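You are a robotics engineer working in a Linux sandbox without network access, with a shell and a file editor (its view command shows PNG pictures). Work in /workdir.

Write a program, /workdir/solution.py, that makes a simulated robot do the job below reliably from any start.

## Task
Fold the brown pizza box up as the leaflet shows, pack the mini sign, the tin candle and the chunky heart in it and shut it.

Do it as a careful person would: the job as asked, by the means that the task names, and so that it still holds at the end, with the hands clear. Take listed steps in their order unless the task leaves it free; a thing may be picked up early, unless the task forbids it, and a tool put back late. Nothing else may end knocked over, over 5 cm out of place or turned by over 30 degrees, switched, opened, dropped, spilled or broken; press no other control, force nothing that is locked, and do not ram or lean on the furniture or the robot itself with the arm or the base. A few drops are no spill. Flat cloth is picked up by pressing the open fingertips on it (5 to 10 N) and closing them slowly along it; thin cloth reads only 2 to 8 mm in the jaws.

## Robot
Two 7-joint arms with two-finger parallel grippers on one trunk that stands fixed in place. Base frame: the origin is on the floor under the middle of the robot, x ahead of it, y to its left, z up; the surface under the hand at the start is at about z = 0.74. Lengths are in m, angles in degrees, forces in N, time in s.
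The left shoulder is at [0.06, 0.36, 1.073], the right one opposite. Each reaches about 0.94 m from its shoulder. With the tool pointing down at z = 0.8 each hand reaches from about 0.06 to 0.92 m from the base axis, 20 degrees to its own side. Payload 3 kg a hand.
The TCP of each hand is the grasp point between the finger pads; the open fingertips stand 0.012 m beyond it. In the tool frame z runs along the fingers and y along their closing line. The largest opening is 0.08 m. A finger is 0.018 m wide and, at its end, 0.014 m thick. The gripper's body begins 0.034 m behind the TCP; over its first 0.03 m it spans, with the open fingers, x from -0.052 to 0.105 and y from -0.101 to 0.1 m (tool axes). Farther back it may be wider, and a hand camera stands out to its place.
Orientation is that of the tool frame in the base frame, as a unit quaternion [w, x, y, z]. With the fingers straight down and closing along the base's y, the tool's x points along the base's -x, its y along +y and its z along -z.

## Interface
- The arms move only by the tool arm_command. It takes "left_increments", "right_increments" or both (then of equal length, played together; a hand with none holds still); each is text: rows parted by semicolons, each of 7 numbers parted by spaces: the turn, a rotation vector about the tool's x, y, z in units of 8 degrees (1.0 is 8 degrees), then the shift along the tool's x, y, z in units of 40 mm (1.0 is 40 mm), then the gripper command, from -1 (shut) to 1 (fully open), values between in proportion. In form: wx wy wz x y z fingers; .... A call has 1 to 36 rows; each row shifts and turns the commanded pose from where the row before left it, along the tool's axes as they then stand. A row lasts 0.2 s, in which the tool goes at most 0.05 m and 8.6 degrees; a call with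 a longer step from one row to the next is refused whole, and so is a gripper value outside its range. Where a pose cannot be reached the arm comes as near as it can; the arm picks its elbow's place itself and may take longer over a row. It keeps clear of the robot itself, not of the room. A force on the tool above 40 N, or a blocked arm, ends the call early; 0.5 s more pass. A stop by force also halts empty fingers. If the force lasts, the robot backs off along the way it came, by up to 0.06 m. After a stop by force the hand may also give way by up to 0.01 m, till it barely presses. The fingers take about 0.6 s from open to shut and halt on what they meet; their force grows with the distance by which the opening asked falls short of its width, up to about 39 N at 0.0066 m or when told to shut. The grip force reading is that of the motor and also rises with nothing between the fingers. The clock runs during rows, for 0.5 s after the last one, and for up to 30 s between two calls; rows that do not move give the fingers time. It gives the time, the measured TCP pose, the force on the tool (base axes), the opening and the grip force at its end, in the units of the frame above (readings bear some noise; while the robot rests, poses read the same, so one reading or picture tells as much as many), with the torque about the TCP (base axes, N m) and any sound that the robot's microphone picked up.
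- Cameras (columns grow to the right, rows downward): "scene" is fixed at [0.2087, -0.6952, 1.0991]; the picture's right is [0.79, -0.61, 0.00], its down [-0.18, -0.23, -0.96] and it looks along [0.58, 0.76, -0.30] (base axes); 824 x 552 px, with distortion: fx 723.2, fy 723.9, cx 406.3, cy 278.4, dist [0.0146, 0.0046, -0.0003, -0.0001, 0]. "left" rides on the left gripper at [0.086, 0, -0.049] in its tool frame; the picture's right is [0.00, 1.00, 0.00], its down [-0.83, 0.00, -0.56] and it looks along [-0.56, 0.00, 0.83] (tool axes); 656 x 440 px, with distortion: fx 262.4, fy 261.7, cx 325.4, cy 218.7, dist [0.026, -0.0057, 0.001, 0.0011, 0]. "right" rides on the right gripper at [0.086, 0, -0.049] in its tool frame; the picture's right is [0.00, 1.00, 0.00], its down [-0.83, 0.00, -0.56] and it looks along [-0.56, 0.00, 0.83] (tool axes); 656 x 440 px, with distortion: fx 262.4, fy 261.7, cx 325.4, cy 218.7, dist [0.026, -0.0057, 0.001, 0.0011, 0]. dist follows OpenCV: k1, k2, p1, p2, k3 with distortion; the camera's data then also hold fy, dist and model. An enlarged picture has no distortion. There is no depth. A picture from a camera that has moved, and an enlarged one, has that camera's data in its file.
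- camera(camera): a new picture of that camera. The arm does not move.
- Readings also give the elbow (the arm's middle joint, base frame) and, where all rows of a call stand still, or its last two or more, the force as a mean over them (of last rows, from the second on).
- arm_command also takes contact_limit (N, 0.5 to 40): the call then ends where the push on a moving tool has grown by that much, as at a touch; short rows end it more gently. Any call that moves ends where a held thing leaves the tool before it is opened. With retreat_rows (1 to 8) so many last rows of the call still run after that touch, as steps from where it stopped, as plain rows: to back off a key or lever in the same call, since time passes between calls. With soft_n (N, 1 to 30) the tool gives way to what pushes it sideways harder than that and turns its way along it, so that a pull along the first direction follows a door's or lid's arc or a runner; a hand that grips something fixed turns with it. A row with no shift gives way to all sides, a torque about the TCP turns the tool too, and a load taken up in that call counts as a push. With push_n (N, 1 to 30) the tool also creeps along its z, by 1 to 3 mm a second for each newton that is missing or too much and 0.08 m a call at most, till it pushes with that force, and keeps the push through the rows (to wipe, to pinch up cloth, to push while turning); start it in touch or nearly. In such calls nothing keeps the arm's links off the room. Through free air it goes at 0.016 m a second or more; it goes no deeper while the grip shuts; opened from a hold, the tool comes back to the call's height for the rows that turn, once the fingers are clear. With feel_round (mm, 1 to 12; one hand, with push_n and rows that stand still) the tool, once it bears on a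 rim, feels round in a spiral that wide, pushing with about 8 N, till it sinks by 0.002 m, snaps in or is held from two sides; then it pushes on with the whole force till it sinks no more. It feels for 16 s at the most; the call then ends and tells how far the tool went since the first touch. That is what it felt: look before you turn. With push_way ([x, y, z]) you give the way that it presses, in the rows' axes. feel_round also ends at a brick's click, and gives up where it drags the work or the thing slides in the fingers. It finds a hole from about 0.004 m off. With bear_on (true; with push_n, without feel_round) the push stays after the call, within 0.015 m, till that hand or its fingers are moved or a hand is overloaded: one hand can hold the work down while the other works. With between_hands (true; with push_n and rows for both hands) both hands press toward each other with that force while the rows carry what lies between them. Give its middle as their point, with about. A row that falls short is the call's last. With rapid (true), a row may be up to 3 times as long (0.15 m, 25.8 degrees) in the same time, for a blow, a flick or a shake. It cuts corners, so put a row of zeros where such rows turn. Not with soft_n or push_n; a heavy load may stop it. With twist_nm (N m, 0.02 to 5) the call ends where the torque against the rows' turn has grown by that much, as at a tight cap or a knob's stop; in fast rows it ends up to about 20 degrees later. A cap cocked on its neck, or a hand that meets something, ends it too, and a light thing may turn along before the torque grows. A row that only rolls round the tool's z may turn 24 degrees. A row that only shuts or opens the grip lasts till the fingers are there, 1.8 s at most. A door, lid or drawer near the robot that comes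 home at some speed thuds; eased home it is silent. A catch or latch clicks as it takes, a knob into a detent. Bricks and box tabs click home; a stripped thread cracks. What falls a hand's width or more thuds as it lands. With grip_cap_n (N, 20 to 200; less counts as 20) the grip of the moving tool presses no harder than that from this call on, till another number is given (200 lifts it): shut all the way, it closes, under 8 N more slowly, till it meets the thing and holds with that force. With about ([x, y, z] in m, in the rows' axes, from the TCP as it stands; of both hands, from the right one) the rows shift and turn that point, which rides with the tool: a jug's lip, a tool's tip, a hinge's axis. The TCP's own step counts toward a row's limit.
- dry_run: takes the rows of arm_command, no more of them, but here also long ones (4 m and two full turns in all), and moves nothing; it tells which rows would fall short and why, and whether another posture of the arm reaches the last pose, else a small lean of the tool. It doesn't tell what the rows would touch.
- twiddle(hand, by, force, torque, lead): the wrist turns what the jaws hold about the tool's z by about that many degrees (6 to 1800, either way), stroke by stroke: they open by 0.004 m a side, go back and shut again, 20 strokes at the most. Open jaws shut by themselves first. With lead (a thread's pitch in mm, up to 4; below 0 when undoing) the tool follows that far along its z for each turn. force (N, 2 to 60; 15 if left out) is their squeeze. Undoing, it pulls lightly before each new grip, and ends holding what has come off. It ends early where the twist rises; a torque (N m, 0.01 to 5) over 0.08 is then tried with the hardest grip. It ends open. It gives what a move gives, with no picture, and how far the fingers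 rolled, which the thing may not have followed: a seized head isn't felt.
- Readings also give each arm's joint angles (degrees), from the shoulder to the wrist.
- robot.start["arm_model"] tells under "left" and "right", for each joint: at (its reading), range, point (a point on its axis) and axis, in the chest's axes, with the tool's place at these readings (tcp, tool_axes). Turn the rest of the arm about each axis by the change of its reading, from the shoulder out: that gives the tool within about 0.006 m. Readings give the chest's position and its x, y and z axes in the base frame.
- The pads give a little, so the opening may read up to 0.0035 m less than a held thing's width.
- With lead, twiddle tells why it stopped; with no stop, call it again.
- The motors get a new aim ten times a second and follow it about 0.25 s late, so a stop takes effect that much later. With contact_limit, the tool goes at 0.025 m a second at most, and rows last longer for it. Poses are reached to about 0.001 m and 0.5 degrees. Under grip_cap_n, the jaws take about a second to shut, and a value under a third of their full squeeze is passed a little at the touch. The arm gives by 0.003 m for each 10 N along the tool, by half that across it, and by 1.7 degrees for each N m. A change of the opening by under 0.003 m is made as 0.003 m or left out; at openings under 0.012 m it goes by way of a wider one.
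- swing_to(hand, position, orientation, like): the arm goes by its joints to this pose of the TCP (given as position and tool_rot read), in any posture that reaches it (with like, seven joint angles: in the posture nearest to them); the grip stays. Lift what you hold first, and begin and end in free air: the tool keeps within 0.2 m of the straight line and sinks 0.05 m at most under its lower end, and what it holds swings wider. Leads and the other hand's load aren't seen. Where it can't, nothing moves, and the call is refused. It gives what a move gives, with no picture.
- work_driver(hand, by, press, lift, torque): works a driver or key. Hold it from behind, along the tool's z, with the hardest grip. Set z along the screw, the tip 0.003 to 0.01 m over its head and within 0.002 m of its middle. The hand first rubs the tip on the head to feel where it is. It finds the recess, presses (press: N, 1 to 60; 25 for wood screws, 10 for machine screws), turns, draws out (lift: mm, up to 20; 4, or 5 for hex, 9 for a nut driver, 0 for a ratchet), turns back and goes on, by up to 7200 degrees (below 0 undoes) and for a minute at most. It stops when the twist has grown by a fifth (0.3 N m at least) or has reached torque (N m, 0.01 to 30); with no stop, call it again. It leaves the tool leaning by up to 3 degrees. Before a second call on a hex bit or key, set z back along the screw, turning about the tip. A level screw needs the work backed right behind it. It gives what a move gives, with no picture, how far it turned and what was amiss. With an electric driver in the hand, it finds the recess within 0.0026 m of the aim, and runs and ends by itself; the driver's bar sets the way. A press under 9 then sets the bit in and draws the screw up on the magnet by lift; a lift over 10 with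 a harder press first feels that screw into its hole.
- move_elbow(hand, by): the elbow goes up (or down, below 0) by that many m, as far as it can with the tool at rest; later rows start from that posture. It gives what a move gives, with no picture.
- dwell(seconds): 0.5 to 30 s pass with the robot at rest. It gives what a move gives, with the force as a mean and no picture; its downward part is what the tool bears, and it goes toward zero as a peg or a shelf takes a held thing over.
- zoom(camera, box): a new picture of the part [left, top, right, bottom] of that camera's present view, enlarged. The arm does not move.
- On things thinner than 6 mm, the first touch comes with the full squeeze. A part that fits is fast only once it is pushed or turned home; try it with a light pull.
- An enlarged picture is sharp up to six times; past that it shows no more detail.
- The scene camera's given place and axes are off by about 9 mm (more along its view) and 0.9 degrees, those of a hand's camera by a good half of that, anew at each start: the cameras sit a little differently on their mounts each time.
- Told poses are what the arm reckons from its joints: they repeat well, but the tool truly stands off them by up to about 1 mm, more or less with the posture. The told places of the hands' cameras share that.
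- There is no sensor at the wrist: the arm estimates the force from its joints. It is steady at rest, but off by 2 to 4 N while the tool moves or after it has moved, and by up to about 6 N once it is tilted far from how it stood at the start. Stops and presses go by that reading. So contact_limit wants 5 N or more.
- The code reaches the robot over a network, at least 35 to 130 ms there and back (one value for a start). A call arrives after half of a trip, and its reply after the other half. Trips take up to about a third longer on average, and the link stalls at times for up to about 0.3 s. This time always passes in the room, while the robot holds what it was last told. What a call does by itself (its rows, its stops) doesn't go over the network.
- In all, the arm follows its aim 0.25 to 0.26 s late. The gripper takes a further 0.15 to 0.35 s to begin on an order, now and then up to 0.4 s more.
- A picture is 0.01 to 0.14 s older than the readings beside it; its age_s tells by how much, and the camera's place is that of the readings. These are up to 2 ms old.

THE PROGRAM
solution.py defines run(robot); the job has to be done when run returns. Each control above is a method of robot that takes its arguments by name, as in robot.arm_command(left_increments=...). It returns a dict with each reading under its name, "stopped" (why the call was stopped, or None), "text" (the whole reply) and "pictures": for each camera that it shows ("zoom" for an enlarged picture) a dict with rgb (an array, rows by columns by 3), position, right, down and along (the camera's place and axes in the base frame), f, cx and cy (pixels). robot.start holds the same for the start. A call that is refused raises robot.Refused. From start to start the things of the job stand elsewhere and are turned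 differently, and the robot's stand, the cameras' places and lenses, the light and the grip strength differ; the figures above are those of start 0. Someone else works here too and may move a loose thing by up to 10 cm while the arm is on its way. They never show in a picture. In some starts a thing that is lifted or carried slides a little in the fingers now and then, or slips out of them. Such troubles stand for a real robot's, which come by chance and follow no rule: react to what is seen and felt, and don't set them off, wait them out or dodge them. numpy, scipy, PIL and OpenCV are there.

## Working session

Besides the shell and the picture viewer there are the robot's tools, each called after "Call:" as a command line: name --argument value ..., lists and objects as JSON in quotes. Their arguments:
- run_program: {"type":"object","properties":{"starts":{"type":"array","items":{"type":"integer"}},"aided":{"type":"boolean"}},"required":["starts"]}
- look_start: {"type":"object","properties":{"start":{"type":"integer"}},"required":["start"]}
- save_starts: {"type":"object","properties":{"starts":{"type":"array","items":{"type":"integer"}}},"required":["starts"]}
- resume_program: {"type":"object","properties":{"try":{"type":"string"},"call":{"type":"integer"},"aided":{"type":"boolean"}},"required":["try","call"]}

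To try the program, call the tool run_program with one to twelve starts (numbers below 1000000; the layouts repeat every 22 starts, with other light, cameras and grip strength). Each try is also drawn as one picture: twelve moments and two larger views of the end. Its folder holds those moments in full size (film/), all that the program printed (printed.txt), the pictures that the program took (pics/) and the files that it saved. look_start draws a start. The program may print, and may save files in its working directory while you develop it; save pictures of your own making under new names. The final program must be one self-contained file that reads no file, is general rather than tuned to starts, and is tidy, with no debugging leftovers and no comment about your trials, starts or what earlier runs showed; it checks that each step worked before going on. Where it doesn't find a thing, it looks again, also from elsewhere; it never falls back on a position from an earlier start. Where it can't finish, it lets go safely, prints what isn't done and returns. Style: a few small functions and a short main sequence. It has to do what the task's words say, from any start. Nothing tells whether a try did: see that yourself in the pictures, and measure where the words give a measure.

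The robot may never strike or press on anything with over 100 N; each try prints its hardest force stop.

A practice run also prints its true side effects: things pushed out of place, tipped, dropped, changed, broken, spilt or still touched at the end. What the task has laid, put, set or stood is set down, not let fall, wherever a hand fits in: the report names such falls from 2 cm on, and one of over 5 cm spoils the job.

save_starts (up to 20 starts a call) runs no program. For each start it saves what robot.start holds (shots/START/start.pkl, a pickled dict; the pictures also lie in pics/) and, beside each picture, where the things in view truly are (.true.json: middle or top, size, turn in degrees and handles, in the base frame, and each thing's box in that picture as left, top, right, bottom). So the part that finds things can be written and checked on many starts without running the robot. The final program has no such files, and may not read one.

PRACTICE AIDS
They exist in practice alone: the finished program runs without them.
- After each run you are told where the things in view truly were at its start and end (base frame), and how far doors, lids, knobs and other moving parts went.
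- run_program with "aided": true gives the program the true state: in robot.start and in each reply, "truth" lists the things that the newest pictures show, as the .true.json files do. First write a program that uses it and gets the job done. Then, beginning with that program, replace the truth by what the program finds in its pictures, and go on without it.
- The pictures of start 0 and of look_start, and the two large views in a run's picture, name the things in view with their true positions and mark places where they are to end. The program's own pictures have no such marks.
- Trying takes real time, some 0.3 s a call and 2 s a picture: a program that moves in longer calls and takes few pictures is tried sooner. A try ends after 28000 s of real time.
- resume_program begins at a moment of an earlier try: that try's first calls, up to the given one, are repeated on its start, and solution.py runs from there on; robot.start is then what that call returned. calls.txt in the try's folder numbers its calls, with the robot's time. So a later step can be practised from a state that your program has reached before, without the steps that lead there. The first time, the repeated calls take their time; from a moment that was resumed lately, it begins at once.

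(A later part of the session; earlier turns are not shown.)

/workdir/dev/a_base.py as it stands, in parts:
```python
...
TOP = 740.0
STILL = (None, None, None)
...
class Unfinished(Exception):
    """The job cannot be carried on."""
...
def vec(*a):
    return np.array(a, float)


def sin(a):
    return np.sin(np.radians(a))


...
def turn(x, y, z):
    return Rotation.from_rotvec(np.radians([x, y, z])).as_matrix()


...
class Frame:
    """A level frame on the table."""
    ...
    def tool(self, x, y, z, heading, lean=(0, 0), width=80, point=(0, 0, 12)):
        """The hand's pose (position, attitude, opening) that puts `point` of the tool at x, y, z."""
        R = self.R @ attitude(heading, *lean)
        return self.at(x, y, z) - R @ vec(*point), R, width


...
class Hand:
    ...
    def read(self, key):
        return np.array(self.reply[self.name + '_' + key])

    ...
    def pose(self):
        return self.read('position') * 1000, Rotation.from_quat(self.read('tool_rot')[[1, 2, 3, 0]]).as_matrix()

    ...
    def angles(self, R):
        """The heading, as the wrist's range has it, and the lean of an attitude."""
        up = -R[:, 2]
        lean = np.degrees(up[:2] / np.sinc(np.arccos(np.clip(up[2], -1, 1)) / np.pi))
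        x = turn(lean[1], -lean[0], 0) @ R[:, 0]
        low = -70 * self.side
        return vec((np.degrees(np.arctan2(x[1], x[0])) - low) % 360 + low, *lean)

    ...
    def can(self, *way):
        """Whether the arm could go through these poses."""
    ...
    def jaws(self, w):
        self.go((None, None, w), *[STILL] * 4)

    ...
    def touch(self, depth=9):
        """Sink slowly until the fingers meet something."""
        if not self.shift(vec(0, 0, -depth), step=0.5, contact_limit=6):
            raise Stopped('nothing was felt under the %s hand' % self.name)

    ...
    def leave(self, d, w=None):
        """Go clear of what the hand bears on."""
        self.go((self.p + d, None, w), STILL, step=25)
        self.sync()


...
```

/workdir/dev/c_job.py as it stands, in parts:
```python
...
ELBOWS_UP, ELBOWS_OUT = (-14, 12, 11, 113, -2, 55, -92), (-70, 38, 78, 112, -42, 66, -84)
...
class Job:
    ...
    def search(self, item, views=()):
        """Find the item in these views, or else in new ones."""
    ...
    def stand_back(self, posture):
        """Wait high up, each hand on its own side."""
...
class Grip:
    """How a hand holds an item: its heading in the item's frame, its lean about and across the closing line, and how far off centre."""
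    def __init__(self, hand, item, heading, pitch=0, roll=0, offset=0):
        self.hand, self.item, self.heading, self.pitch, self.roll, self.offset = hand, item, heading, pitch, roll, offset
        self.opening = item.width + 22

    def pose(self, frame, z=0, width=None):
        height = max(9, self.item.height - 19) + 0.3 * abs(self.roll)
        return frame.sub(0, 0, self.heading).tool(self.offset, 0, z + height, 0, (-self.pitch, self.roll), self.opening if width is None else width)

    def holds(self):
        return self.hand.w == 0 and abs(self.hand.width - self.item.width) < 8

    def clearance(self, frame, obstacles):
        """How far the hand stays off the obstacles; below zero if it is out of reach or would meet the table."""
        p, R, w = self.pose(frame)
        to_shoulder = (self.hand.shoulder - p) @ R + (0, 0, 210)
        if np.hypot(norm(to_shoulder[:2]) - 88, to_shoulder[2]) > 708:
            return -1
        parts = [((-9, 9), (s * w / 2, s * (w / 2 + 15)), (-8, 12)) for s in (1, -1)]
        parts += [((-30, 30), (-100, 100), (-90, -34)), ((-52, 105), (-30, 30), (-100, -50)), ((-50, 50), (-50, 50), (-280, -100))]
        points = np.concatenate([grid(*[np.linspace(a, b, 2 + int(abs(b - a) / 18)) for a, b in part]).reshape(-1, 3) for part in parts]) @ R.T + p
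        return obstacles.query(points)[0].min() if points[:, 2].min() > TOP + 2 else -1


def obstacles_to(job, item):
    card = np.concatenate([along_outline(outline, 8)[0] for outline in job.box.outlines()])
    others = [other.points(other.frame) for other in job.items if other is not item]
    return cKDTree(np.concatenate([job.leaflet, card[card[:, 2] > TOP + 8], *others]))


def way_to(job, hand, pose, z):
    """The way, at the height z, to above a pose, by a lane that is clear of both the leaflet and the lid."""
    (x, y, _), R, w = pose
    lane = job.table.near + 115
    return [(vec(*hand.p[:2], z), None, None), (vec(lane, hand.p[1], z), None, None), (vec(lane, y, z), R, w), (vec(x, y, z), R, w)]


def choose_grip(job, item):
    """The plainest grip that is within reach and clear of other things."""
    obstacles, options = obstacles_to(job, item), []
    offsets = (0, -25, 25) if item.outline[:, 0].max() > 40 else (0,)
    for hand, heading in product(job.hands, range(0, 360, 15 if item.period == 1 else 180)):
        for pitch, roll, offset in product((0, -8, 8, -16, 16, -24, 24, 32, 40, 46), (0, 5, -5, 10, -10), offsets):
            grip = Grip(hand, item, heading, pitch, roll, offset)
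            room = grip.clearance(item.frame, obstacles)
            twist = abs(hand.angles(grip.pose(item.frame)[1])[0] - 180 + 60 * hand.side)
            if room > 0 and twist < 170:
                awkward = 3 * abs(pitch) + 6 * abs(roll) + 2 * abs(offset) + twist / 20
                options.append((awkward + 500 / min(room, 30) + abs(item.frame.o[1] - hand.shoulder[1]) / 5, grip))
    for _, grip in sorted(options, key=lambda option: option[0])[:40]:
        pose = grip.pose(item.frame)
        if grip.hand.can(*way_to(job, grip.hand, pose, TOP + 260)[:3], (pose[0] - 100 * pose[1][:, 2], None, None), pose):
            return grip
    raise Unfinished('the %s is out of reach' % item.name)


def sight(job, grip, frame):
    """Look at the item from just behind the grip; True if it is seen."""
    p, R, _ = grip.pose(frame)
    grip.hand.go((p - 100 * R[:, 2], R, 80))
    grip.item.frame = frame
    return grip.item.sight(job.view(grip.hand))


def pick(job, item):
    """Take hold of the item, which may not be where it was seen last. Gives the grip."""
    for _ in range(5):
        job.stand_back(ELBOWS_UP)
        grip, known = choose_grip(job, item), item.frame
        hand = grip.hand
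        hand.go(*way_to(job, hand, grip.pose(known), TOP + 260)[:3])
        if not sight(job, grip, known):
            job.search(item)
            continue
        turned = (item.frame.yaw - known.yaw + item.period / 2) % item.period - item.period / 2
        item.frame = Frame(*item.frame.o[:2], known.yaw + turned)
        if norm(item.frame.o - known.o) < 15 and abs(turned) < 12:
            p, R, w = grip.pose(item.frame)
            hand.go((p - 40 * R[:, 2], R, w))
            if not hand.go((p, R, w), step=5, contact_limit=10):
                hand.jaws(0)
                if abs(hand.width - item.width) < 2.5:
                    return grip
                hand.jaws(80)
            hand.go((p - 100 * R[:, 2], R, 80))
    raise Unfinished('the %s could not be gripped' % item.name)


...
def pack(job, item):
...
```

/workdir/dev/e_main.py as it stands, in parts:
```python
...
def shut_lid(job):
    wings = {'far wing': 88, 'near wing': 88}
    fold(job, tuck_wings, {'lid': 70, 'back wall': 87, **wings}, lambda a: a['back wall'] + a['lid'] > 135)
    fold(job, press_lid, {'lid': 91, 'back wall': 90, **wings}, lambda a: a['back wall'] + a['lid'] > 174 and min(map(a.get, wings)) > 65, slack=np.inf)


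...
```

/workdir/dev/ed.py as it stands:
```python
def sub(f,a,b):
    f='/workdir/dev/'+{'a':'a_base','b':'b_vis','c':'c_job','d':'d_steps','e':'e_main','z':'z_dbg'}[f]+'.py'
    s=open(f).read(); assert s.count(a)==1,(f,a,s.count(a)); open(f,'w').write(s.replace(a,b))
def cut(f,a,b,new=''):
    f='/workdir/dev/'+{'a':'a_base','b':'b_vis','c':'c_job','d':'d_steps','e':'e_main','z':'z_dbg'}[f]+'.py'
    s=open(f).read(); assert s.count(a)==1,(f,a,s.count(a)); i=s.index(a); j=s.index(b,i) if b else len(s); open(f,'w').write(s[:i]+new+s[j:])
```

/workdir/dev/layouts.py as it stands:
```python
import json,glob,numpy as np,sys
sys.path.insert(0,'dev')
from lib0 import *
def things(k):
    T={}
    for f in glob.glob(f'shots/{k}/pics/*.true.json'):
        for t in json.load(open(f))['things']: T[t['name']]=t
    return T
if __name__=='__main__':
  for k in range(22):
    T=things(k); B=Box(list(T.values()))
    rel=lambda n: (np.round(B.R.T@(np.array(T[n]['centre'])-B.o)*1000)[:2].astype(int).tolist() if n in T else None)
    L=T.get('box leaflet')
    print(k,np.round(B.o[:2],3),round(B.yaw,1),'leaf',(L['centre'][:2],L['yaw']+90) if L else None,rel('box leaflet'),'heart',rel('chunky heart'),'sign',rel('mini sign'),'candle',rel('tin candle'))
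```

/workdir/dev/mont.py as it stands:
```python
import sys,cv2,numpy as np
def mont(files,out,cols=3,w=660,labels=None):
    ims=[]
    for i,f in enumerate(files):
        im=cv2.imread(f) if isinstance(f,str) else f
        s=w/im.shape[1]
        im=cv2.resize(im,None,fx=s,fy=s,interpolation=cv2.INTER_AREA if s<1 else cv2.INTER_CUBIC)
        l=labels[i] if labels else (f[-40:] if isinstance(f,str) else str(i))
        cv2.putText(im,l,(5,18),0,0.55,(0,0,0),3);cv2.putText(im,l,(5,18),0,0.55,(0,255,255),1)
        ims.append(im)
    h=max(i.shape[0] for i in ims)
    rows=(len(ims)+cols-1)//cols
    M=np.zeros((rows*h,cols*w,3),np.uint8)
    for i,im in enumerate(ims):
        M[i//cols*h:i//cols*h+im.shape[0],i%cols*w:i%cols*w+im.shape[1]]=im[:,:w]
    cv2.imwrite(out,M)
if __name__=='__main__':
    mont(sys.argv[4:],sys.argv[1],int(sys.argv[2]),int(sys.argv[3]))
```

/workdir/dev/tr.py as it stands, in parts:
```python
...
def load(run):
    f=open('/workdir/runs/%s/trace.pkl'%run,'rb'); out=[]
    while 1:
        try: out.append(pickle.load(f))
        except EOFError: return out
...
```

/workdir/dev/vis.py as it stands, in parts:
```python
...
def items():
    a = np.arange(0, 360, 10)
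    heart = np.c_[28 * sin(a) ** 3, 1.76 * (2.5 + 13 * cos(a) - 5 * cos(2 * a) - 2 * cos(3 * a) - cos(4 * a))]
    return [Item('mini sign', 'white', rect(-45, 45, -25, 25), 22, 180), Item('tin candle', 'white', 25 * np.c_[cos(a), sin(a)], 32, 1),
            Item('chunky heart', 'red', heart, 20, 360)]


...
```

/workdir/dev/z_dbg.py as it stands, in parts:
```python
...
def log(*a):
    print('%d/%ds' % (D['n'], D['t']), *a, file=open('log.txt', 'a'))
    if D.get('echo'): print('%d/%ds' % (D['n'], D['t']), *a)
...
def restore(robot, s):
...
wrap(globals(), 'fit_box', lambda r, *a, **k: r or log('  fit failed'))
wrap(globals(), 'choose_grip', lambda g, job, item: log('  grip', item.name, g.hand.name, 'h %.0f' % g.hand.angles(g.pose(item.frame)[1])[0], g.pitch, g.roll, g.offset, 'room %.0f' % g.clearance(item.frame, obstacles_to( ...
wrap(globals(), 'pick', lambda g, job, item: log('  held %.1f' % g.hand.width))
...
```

```bash
cd /workdir && cat > dev/g3.py <<'E'
exec(open('/workdir/dev/off2.py').read())
class R0:
    start = {h+'_'+k: v for h in ('left','right') for k, v in (('width',.08),('position',[.5,0,1]),('tool_rot',[0,0,1,0]))}
    Refused = Exception
s = pickle.load(open('/workdir/runs/%s/state_%s.pkl' % (sys.argv[1], sys.argv[2]), 'rb'))
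job = restore(R0, s)
item = job.items[int(sys.argv[3])]
ob = obstacles_to(job, item)
print(vars(item.frame), job.leaflet[0], job.leaflet[22])
for heading in (0, 180):
  for roll in (0, 5, -5, 10, -10, 15, -15, 20, -20, 25, -25):
    row = []
    for offset in (0, -25, 25):
      for pitch in (0, -8, 8, -16, 16, -24, 24):
        g = Grip(job.right, item, heading, pitch, roll, offset)
        p, R, w = g.pose(item.frame)
        t = (job.right.shoulder - p) @ R + (0, 0, 210)
        row.append('%3.0f/%3.0f' % (np.hypot(norm(t[:2]) - 88, t[2]), g.clearance(item.frame, ob)))
    print(heading, '%3d' % roll, 'h%.0f' % job.right.angles(R)[0], ' '.join(row))
E
python3 dev/g3.py 134_start3 314 0; python3 dev/layouts.py 2>/dev/null | head -30
```

```text
{'o': array([ 880.8, -267.9,  740. ]), 'yaw': np.float64(90.0), 'R': array([[ 0., -1.,  0.],
       [ 1.,  0.,  0.],
       [ 0.,  0.,  1.]])} [ 860.6 -197.5  740. ] [ 992.3 -188.3 1004. ]
0   0 h90 745/ -1 749/ -1 743/ -1 755/ -1 742/ -1 762/ -1 743/ -1 743/ -1 746/ -1 741/ -1 750/ -1 741/ -1 757/ -1 743/ -1 748/ -1 753/ -1 745/ -1 759/ -1 743/ -1 767/ -1 743/ -1
0   5 h90 727/ -1 731/ -1 725/ -1 737/ -1 724/ -1 744/ -1 725/ -1 725/ -1 728/ -1 723/ -1 733/ -1 724/ -1 739/ -1 725/ -1 730/ -1 735/ -1 727/ -1 742/ -1 726/ -1 750/ -1 726/ -1
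0  -5 h90 763/ -1 767/ -1 761/ -1 773/ -1 760/ -1 780/ -1 760/ -1 761/ -1 764/ -1 759/ -1 769/ -1 759/ -1 775/ -1 761/ -1 766/ -1 771/ -1 763/ -1 778/ -1 761/ -1 785/ -1 761/ -1
0  10 h90 711/ -1 715/ -1 709/ -1 720/ -1 708/ -1 727/ -1 709/ -1 708/ -1 711/ -1 707/ -1 716/ -1 707/ -1 723/ -1 709/ -1 714/ -1 719/ -1 711/ -1 725/ -1 710/ -1 733/ -1 710/ -1
0 -10 h90 782/ -1 786/ -1 780/ -1 792/ -1 779/ -1 798/ -1 779/ -1 780/ -1 783/ -1 778/ -1 788/ -1 778/ -1 793/ -1 779/ -1 785/ -1 790/ -1 782/ -1 797/ -1 780/ -1 804/ -1 779/ -1
0  15 h90 696/ -1 699/ -1 694/ -1 705/ -1 693/ -1 712/ -1 695/ -1 693/ -1 696/ -1 692/ -1 701/ -1 692/ -1 707/ -1 695/ -1 699/ -1 703/ -1 696/ -1 710/ -1 695/ -1 718/ -1 696/ -1
0 -15 h90 802/ -1 806/ -1 800/ -1 811/ -1 798/ -1 818/ -1 798/ -1 800/ -1 803/ -1 798/ -1 807/ -1 798/ -1 813/ -1 798/ -1 805/ -1 810/ -1 802/ -1 816/ -1 799/ -1 823/ -1 798/ -1
0  20 h90 682/ -1 686/ -1 680/ -1 691/ -1 680/ -1 698/ -1 682/ -1 680/ -1 682/ -1 678/ -1 687/ -1 679/ -1 693/ -1 681/ -1 685/ -1 690/ -1 683/ -1 696/ -1 682/ -1 704/ -1 683/ -1
0 -20 h90 823/ -1 826/ -1 820/ -1 831/ -1 818/ -1 837/ -1 818/ -1 820/ -1 823/ -1 818/ -1 827/ -1 818/ -1 833/ -1 818/ -1 825/ -1 830/ -1 822/ -1 836/ -1 819/ -1 843/ -1 818/ -1
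0  25 h90 670/ -1 674/ -1 669/ -1 679/ -1 669/ -1 686/ -1 670/ -1 668/ -1 670/ -1 667/ -1 675/ -1 668/ -1 681/ -1 670/ -1 674/ -1 678/ -1 671/ -1 683/ -1 671/ -1 691/ -1 672/ -1
0 -25 h90 843/ -1 847/ -1 840/ -1 852/ -1 838/ -1 857/ -1 838/ -1 841/ -1 844/ -1 839/ -1 848/ -1 838/ -1 853/ -1 838/ -1 846/ -1 851/ -1 842/ -1 856/ -1 839/ -1 863/ -1 838/ -1
180   0 h270 745/ -1 743/ -1 749/ -1 742/ -1 755/ -1 743/ -1 762/ -1 748/ -1 745/ -1 753/ -1 743/ -1 759/ -1 743/ -1 767/ -1 743/ -1 741/ -1 746/ -1 741/ -1 750/ -1 743/ -1 757/ -1
180   5 h270 763/ -1 761/ -1 767/ -1 760/ -1 773/ -1 760/ -1 780/ -1 766/ -1 763/ -1 771/ -1 761/ -1 778/ -1 761/ -1 785/ -1 761/ -1 759/ -1 764/ -1 759/ -1 769/ -1 761/ -1 775/ -1
180  -5 h270 727/ -1 725/ -1 731/ -1 724/ -1 737/ -1 725/ -1 744/ -1 730/ -1 727/ -1 735/ -1 726/ -1 742/ -1 726/ -1 750/ -1 725/ -1 723/ -1 728/ -1 724/ -1 733/ -1 725/ -1 739/ -1
180  10 h270 782/ -1 780/ -1 786/ -1 779/ -1 792/ -1 779/ -1 798/ -1 785/ -1 782/ -1 790/ -1 780/ -1 797/ -1 779/ -1 804/ -1 780/ -1 778/ -1 783/ -1 778/ -1 788/ -1 779/ -1 793/ -1
180 -10 h270 711/ -1 709/ -1 715/ -1 708/ -1 720/ -1 709/ -1 727/ -1 714/ -1 711/ -1 719/ -1 710/ -1 725/ -1 710/ -1 733/ -1 708/ -1 707/ -1 711/ -1 707/ -1 716/ -1 709/ -1 723/ -1
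180  15 h270 802/ -1 800/ -1 806/ -1 798/ -1 811/ -1 798/ -1 818/ -1 805/ -1 802/ -1 810/ -1 799/ -1 816/ -1 798/ -1 823/ -1 800/ -1 798/ -1 803/ -1 798/ -1 807/ -1 798/ -1 813/ -1
180 -15 h270 696/ -1 694/ -1 699/ -1 693/ -1 705/ -1 695/ -1 712/ -1 699/ -1 696/ -1 703/ -1 695/ -1 710/ -1 696/ -1 718/ -1 693/ -1 692/ -1 696/ -1 692/ -1 701/ -1 695/ -1 707/ -1
180  20 h270 823/ -1 820/ -1 826/ -1 818/ -1 831/ -1 818/ -1 837/ -1 825/ -1 822/ -1 830/ -1 819/ -1 836/ -1 818/ -1 843/ -1 820/ -1 818/ -1 823/ -1 818/ -1 827/ -1 818/ -1 833/ -1
180 -20 h270 682/ -1 680/ -1 686/ -1 680/ -1 691/ -1 682/ -1 698/ -1 685/ -1 683/ -1 690/ -1 682/ -1 696/ -1 683/ -1 704/ -1 680/ -1 678/ -1 682/ -1 679/ -1 687/ -1 681/ -1 693/ -1
180  25 h270 843/ -1 840/ -1 847/ -1 838/ -1 852/ -1 838/ -1 857/ -1 846/ -1 842/ -1 851/ -1 839/ -1 856/ -1 838/ -1 863/ -1 841/ -1 839/ -1 844/ -1 838/ -1 848/ -1 838/ -1 853/ -1
180 -25 h270 670/ -1 669/ -1 674/ -1 669/ -1 679/ -1 670/ -1 686/ -1 674/ -1 671/ -1 678/ -1 671/ -1 683/ -1 672/ -1 691/ -1 668/ -1 667/ -1 670/ -1 668/ -1 675/ -1 670/ -1 681/ -1
0 [0.717 0.069] -14.4 leaf None None heart [83, 290] sign [7, -410] candle [132, -369]
1 [0.655 0.013] -29.5 leaf None None heart [-1, 285] sign [128, -416] candle [244, -368]
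2 [0.71  0.163] -14.8 leaf None None heart [109, 236] sign [-22, -425] candle [211, -391]
3 [0.686 0.124] 3.3 leaf None None heart [-119, 204] sign [174, -405] candle [-188, -379]
4 [ 0.723 -0.142] 4.7 leaf None None heart [136, 358] sign [-174, -325] candle [-186, -195]
5 [ 0.674 -0.013] 8.8 leaf None None heart [83, 241] sign [-104, -427] candle [65, -436]
6 [0.574 0.095] 3.3 leaf None None heart [100, 247] sign [20, -424] candle [246, -427]
7 [0.677 0.002] 5.1 leaf None None heart [141, 237] sign [-17, -486] candle [191, -402]
8 [0.713 0.007] 6.2 leaf None None heart [-42, 252] sign [-145, -363] candle [173, -365]
9 [0.656 0.148] 12.1 leaf None None heart [150, 237] sign [-109, -365] candle [161, -407]
10 [0.617 0.045] 21.9 leaf None None heart [55, 273] sign [-181, -315] candle [87, -404]
11 [0.666 0.022] 23.1 leaf None None heart [112, 274] sign [-184, -237] candle [74, -456]
12 [ 0.659 -0.011] 17.6 leaf None None heart [208, 276] sign [-174, -336] candle [-153, -236]
13 [0.676 0.015] -31.3 leaf None None heart [-83, 292] sign [200, -283] candle [394, -125]
14 [0.695 0.056] -4.1 leaf None None heart [190, 272] sign [-23, -470] candle [71, -415]
15 [0.679 0.094] -5.4 leaf None None heart [-75, 258] sign [223, -372] candle [-140, -373]
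16 [0.625 0.067] 3.8 leaf None None heart [123, 290] sign [-139, -380] candle [201, -338]
17 [ 0.687 -0.059] 18.2 leaf None None heart [49, 299] sign [-197, -202] candle [59, -420]
18 [0.663 0.115] 7.8 leaf None None heart [-29, 253] sign [-143, -385] candle [190, -412]
19 [0.608 0.016] 6.8 leaf None None heart [132, 231] sign [-116, -380] candle [226, -355]
20 [0.697 0.058] -3.5 leaf None None heart [102, 267] sign [-49, -428] candle [248, -391]
21 [0.665 0.054] 4.5 leaf None None heart [30, 275] sign [225, -408] candle [-3, -432]
```

```bash
cd /workdir && python3 - <<'E'
exec(open('/workdir/dev/ed.py').read())
sub('c', """        self.opening = item.width + 22

    def pose(self, frame, z=0, width=None):
        height = max(9, self.item.height - 19) + 0.3 * abs(self.roll)
        return frame.sub(0, 0, self.heading).tool(self.offset, 0, z + height, 0, (-self.pitch, self.roll), self.opening if width is None else width)
""", """        self.opening, self.height = item.width + 22, max(9, item.height - 19)

    def pose(self, frame, z=0, width=None):
        z += self.height + 0.3 * abs(self.roll)
        return frame.sub(0, 0, self.heading).tool(self.offset, 0, z, 0, (-self.pitch, self.roll), self.opening if width is None else width)
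""")
sub('c', """        return obstacles.query(points)[0].min() if points[:, 2].min() > TOP + 2 else -1

""", """        return obstacles.query(points)[0].min() if points[:, 2].min() > TOP + 2 else -1

    def cost(self, obstacles):
        frame = self.item.frame
        room, twist = self.clearance(frame, obstacles), abs(self.hand.angles(self.pose(frame)[1])[0] - 180 + 60 * self.hand.side)
        awkward = 3 * abs(self.pitch) + 6 * abs(self.roll) + 2 * abs(self.offset) + twist / 20 + abs(frame.o[1] - self.hand.shoulder[1]) / 5
        return awkward + 500 / min(room, 30) if room > 0 and twist < 170 else np.inf


class Touch(Grip):
    \"\"\"The shut fingertips just over the item's top, to slide it from where no grip reaches.\"\"\"

    def __init__(self, hand, item, *stance):
        super().__init__(hand, item, *stance)
        self.opening, self.height = 0, item.height + 4 + 9 * sin(abs(self.pitch))

    def cost(self, obstacles):
        return super().cost(obstacles) + 250

""")
cut('c', "def choose_grip(job, item):", "def sight(job", '''def choose_grip(job, item):
    """The plainest grip that is within reach and clear of other things."""
    offsets = (0, -25, 25) if item.outline[:, 0].max() > 40 else (0,)
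    grips = product(range(0, 360, 15 if item.period == 1 else 180), (0, -8, 8, -16, 16, -24, 24, 32, 40, 46), (0, 5, -5, 10, -10), offsets)
    touches = product(range(0, 360, 30), (0, -24, 24, 40), (0, -20, 20))
    options = [kind(hand, item, *stance) for kind, stances in ((Grip, grips), (Touch, touches)) for stance in stances for hand in job.hands]
    obstacles = obstacles_to(job, item)
    costs = vec(*[grip.cost(obstacles) for grip in options])
    for grip in [options[i] for i in costs.argsort()[:60] if costs[i] < np.inf]:
        pose = grip.pose(item.frame)
        if grip.hand.can(*way_to(job, grip.hand, pose, TOP + 260)[:3], (pose[0] - 100 * pose[1][:, 2], None, None), pose):
            return grip
    raise Unfinished('the %s is out of reach' % item.name)


''')
sub('c', "def pick(job, item):", '''def slide_nearer(job, grip):
    """Press on the item's top and draw it toward the shoulder, by the way that is clearest."""
    item, hand, obstacles = grip.item, grip.hand, obstacles_to(job, grip.item)

    def room(d):
        points = np.concatenate([item.points(item.frame) + share * d for share in (0.25, 0.5, 0.75, 1)])
        return min(20, obstacles.query(points)[0].min()) if job.table.holds(item.frame.o + d, 30) else -1

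    inward = (hand.shoulder - item.frame.o) * (1, 1, 0)
    d = max([turn(0, 0, bearing) @ inward * 85 / norm(inward) for bearing in (0, 20, -20, 40, -40, 60, -60)], key=room)
    hand.touch(12)
    hand.go(STILL, STILL, (hand.p + d, None, None), step=5, push=vec(0, 0, -8))
    hand.leave(vec(0, 0, 30))
    sight(job, grip, Frame(*(item.frame.o + d)[:2], item.frame.yaw)) or job.search(item)


def pick(job, item):''')
sub('c', """            if not hand.go((p, R, w), step=5, contact_limit=10):
                hand.jaws(0)
""", """            if not hand.go((p, R, w), step=5, contact_limit=10):
                if isinstance(grip, Touch):
                    slide_nearer(job, grip)
                    continue
                hand.jaws(0)
""")
sub('c', "    for _ in range(5):\n        job.stand_back(ELBOWS_UP)\n        grip, known", "    for _ in range(7):\n        job.stand_back(ELBOWS_UP)\n        grip, known")
sub('z', "log('  grip', item.name, g.hand.name,", "log('  grip', item.name, g.hand.name, type(g).__name__[0],")
E
sh dev/build res 134_start3 314 <<'E'
def go(job):
    for item in job.items: pack(job, item)
    shut_lid(job)
E
```

```text
(no output)
```

Call:
resume_program --try "134_start3" --call 314 --aided true

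```text
start 3: the program ran to its end; ended at 947 s after 100 calls; force stops 1, the hardest at 40 N; side effects: none; picture: runs/135_start3/film.png
truly, at the start (base frame, m): brown pizza box middle [0.686, 0.124, 0.741], turned -177.0 degrees; mini sign middle [0.883, -0.27, 0.751], turned 90.0 degrees; brown pizza box inside top [0.686, 0.123, 0.743], turned -177.0 degrees; tin candle middle [0.52, -0.265, 0.756], turned -45.0 degrees; chunky heart middle [0.555, 0.321, 0.75], turned -93.0 degrees; brown pizza box lid flap middle [0.705, -0.207, 0.741], turned to 0.0 degrees (shut 90.0, open 0.0); brown pizza box right lid wing middle [0.598, -0.111, 0.741], turned to 0.0 degrees (shut 90.0, open 0.0); brown pizza box right front ear middle [0.569, 0.235, 0.741], turned to -0.0 degrees (shut 90.0, open 0.0); brown pizza box right side middle [0.575, 0.118, 0.741], turned to 0.0 degrees (shut 90.0, open 0.0); brown pizza box lid middle [0.699, -0.102, 0.741], turned to 0.0 degrees (shut 90.0, open 0.0); brown pizza box front wall middle [0.679, 0.24, 0.741], turned to -0.0 degrees (shut 90.0, open 0.0); brown pizza box wall top middle [0.677, 0.267, 0.741], turned to -0.0 degrees (shut 90.0, open 0.0); brown pizza box inner wall middle [0.676, 0.294, 0.741], turned to 0.0 degrees (shut 90.0, open 0.0); brown pizza box right back ear middle [0.582, 0.003, 0.741], turned to 0.0 degrees (shut 90.0, open 0.0); tea towel middle [0.608, -0.557, 0.757], its own corners [[0.734, -0.555, 0.742], [0.639, -0.547, 0.741], [0.485, -0.625, 0.741], [0.557, -0.515, 0.755]], 19% lying open; brown pizza box left lid wing middle [0.8, -0.099, 0.741], turned to 0.0 degrees (shut 90.0, open 0.0)
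truly, at the end (base frame, m): brown pizza box middle [0.537, -0.032, 0.741], turned 122.0 degrees; brown pizza box inside top [0.536, -0.033, 0.743], turned 122.0 degrees; brown pizza box lid middle [0.533, -0.035, 0.786], turned to 91.7 degrees (shut 90.0, open 0.0); brown pizza box wall top middle [0.612, 0.015, 0.79], turned to 83.5 degrees (shut 90.0, open 0.0); brown pizza box right lid wing middle [0.491, 0.037, 0.767], turned to 87.7 degrees (shut 90.0, open 0.0); brown pizza box right side middle [0.491, 0.041, 0.766], turned to 89.4 degrees (shut 90.0, open 0.0); brown pizza box right front ear middle [0.582, 0.064, 0.766], turned to 89.6 degrees (shut 90.0, open 0.0); brown pizza box inner wall middle [0.609, 0.013, 0.767], turned to 95.6 degrees (shut 90.0, open 0.0); brown pizza box left lid wing middle [0.58, -0.103, 0.767], turned to 87.7 degrees (shut 90.0, open 0.0); brown pizza box left side middle [0.584, -0.106, 0.766], turned to 89.4 degrees (shut 90.0, open 0.0); brown pizza box lid flap middle [0.605, 0.01, 0.763], turned to 94.5 degrees (shut 90.0, open 0.0); brown pizza box front wall middle [0.615, 0.017, 0.766], turned to 89.4 degrees (shut 90.0, open 0.0); brown pizza box back wall middle [0.46, -0.081, 0.766], turned to 90.5 degrees (shut 90.0, open 0.0); tea towel middle [0.608, -0.557, 0.757], its own corners [[0.734, -0.555, 0.742], [0.639, -0.547, 0.741], [0.485, -0.625, 0.741], [0.557, -0.515, 0.755]], 19% lying open; box leaflet middle [0.939, 0.03, 0.873], turned -85.0 degrees
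truly, parts that move: brown pizza box lid flap turns from 90 (shut) to 0 (open) degrees: 0 at the start, 0 to 172 on the way, 94.5 at the end; brown pizza box right lid wing turns from 90 (shut) to 0 (open) degrees: 0 at the start, 0 to 95.1 on the way, 87.7 at the end; brown pizza box right front ear turns from 90 (shut) to 0 (open) degrees: -0 at the start, -76.7 to 98.7 on the way, 89.6 at the end; brown pizza box right side turns from 90 (shut) to 0 (open) degrees: 0 at the start, 0 to 160.5 on the way, 89.4 at the end; brown pizza box lid turns from 90 (shut) to 0 (open) degrees: 0 at the start, -1.3 to 91.7 on the way, 91.7 at the end; brown pizza box front wall turns from 90 (shut) to 0 (open) degrees: -0 at the start, -0.1 to 91.6 on the way, 89.4 at the end; brown pizza box wall top turns from 90 (shut) to 0 (open) degrees: -0 at the start, -0 to 89 on the way, 83.5 at the end; brown pizza box inner wall turns from 90 (shut) to 0 (open) degrees: 0 at the start, 0 to 119.2 on the way, 95.6 at the end
316/741s   grip mini sign right T h 240 -24 0 0 room 57
319/747s   sight mini sign True [ 882.4 -265.6   90. ] err [-0.6  4.4  0. ]
326/761s   sight mini sign True [ 800.3 -275.    90. ] err [0.3 4.  0. ]
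328/764s   grip mini sign right G h 270 0 0 0 room 50
331/769s   sight mini sign True [ 799.9 -276.1   90. ] err [-0.1  2.9  0. ]
334/775s   held 49.3
337/787s   lowered -0.6 [565.5 -46.2  30.5] w 49.3
342/792s   sight mini sign True [566.3 -44.7  30. ] err [ 1.3  3.3 -1. ]
345/796s  look [535.  -31.7 -59.6] err [ 0.3 -1.2  0.1] 
347/801s   grip tin candle right G h 240 0 0 0 room 75
350/807s   sight tin candle True [ 522.4 -355.6    0. ] err [0.4 3.4 0. ]
353/813s   held 52.8
356/825s   lowered -1.7 [535.3  17.1  60.4] w 52.8
361/831s   sight tin candle True [532.8  20.7   0. ] err [-4.2  6.7  0. ]
364/834s  look [535.3 -32.1 -59.6] err [ 0.5 -1.5  0.1] 
366/839s   grip chunky heart left G h 87 0 0 0 room 158
369/843s   sight chunky heart True [631.1 363.7 267. ] err [ 0.1 -2.3  0. ]
372/850s   held 49.3
375/863s   lowered 0.4 [ 481.6  -33.5 -149.6] w 49.0
380/868s   sight chunky heart True [481.8 -35.3 210. ] err [-2.2 -2.3  0. ]
383/872s  look [535.1 -31.9 -59.4] err [ 0.  -1.3  0. ] 
383/872s tuck_wings
398/913s  look [536.6 -33.5 -58.5] err [ 0.3 -0.9 -0.4] lid=69(70) bw=91() fw=87(87) nw=88(87)
398/913s press_lid
414/946s  look [538.1 -33.4 -58.2] err [ 0.9 -1.4 -0.4] lid=87(92) bw=91() fw=87(88) nw=88(88)
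```

```bash
cd /workdir && sh dev/build dbg
```

```text
(no output)
```

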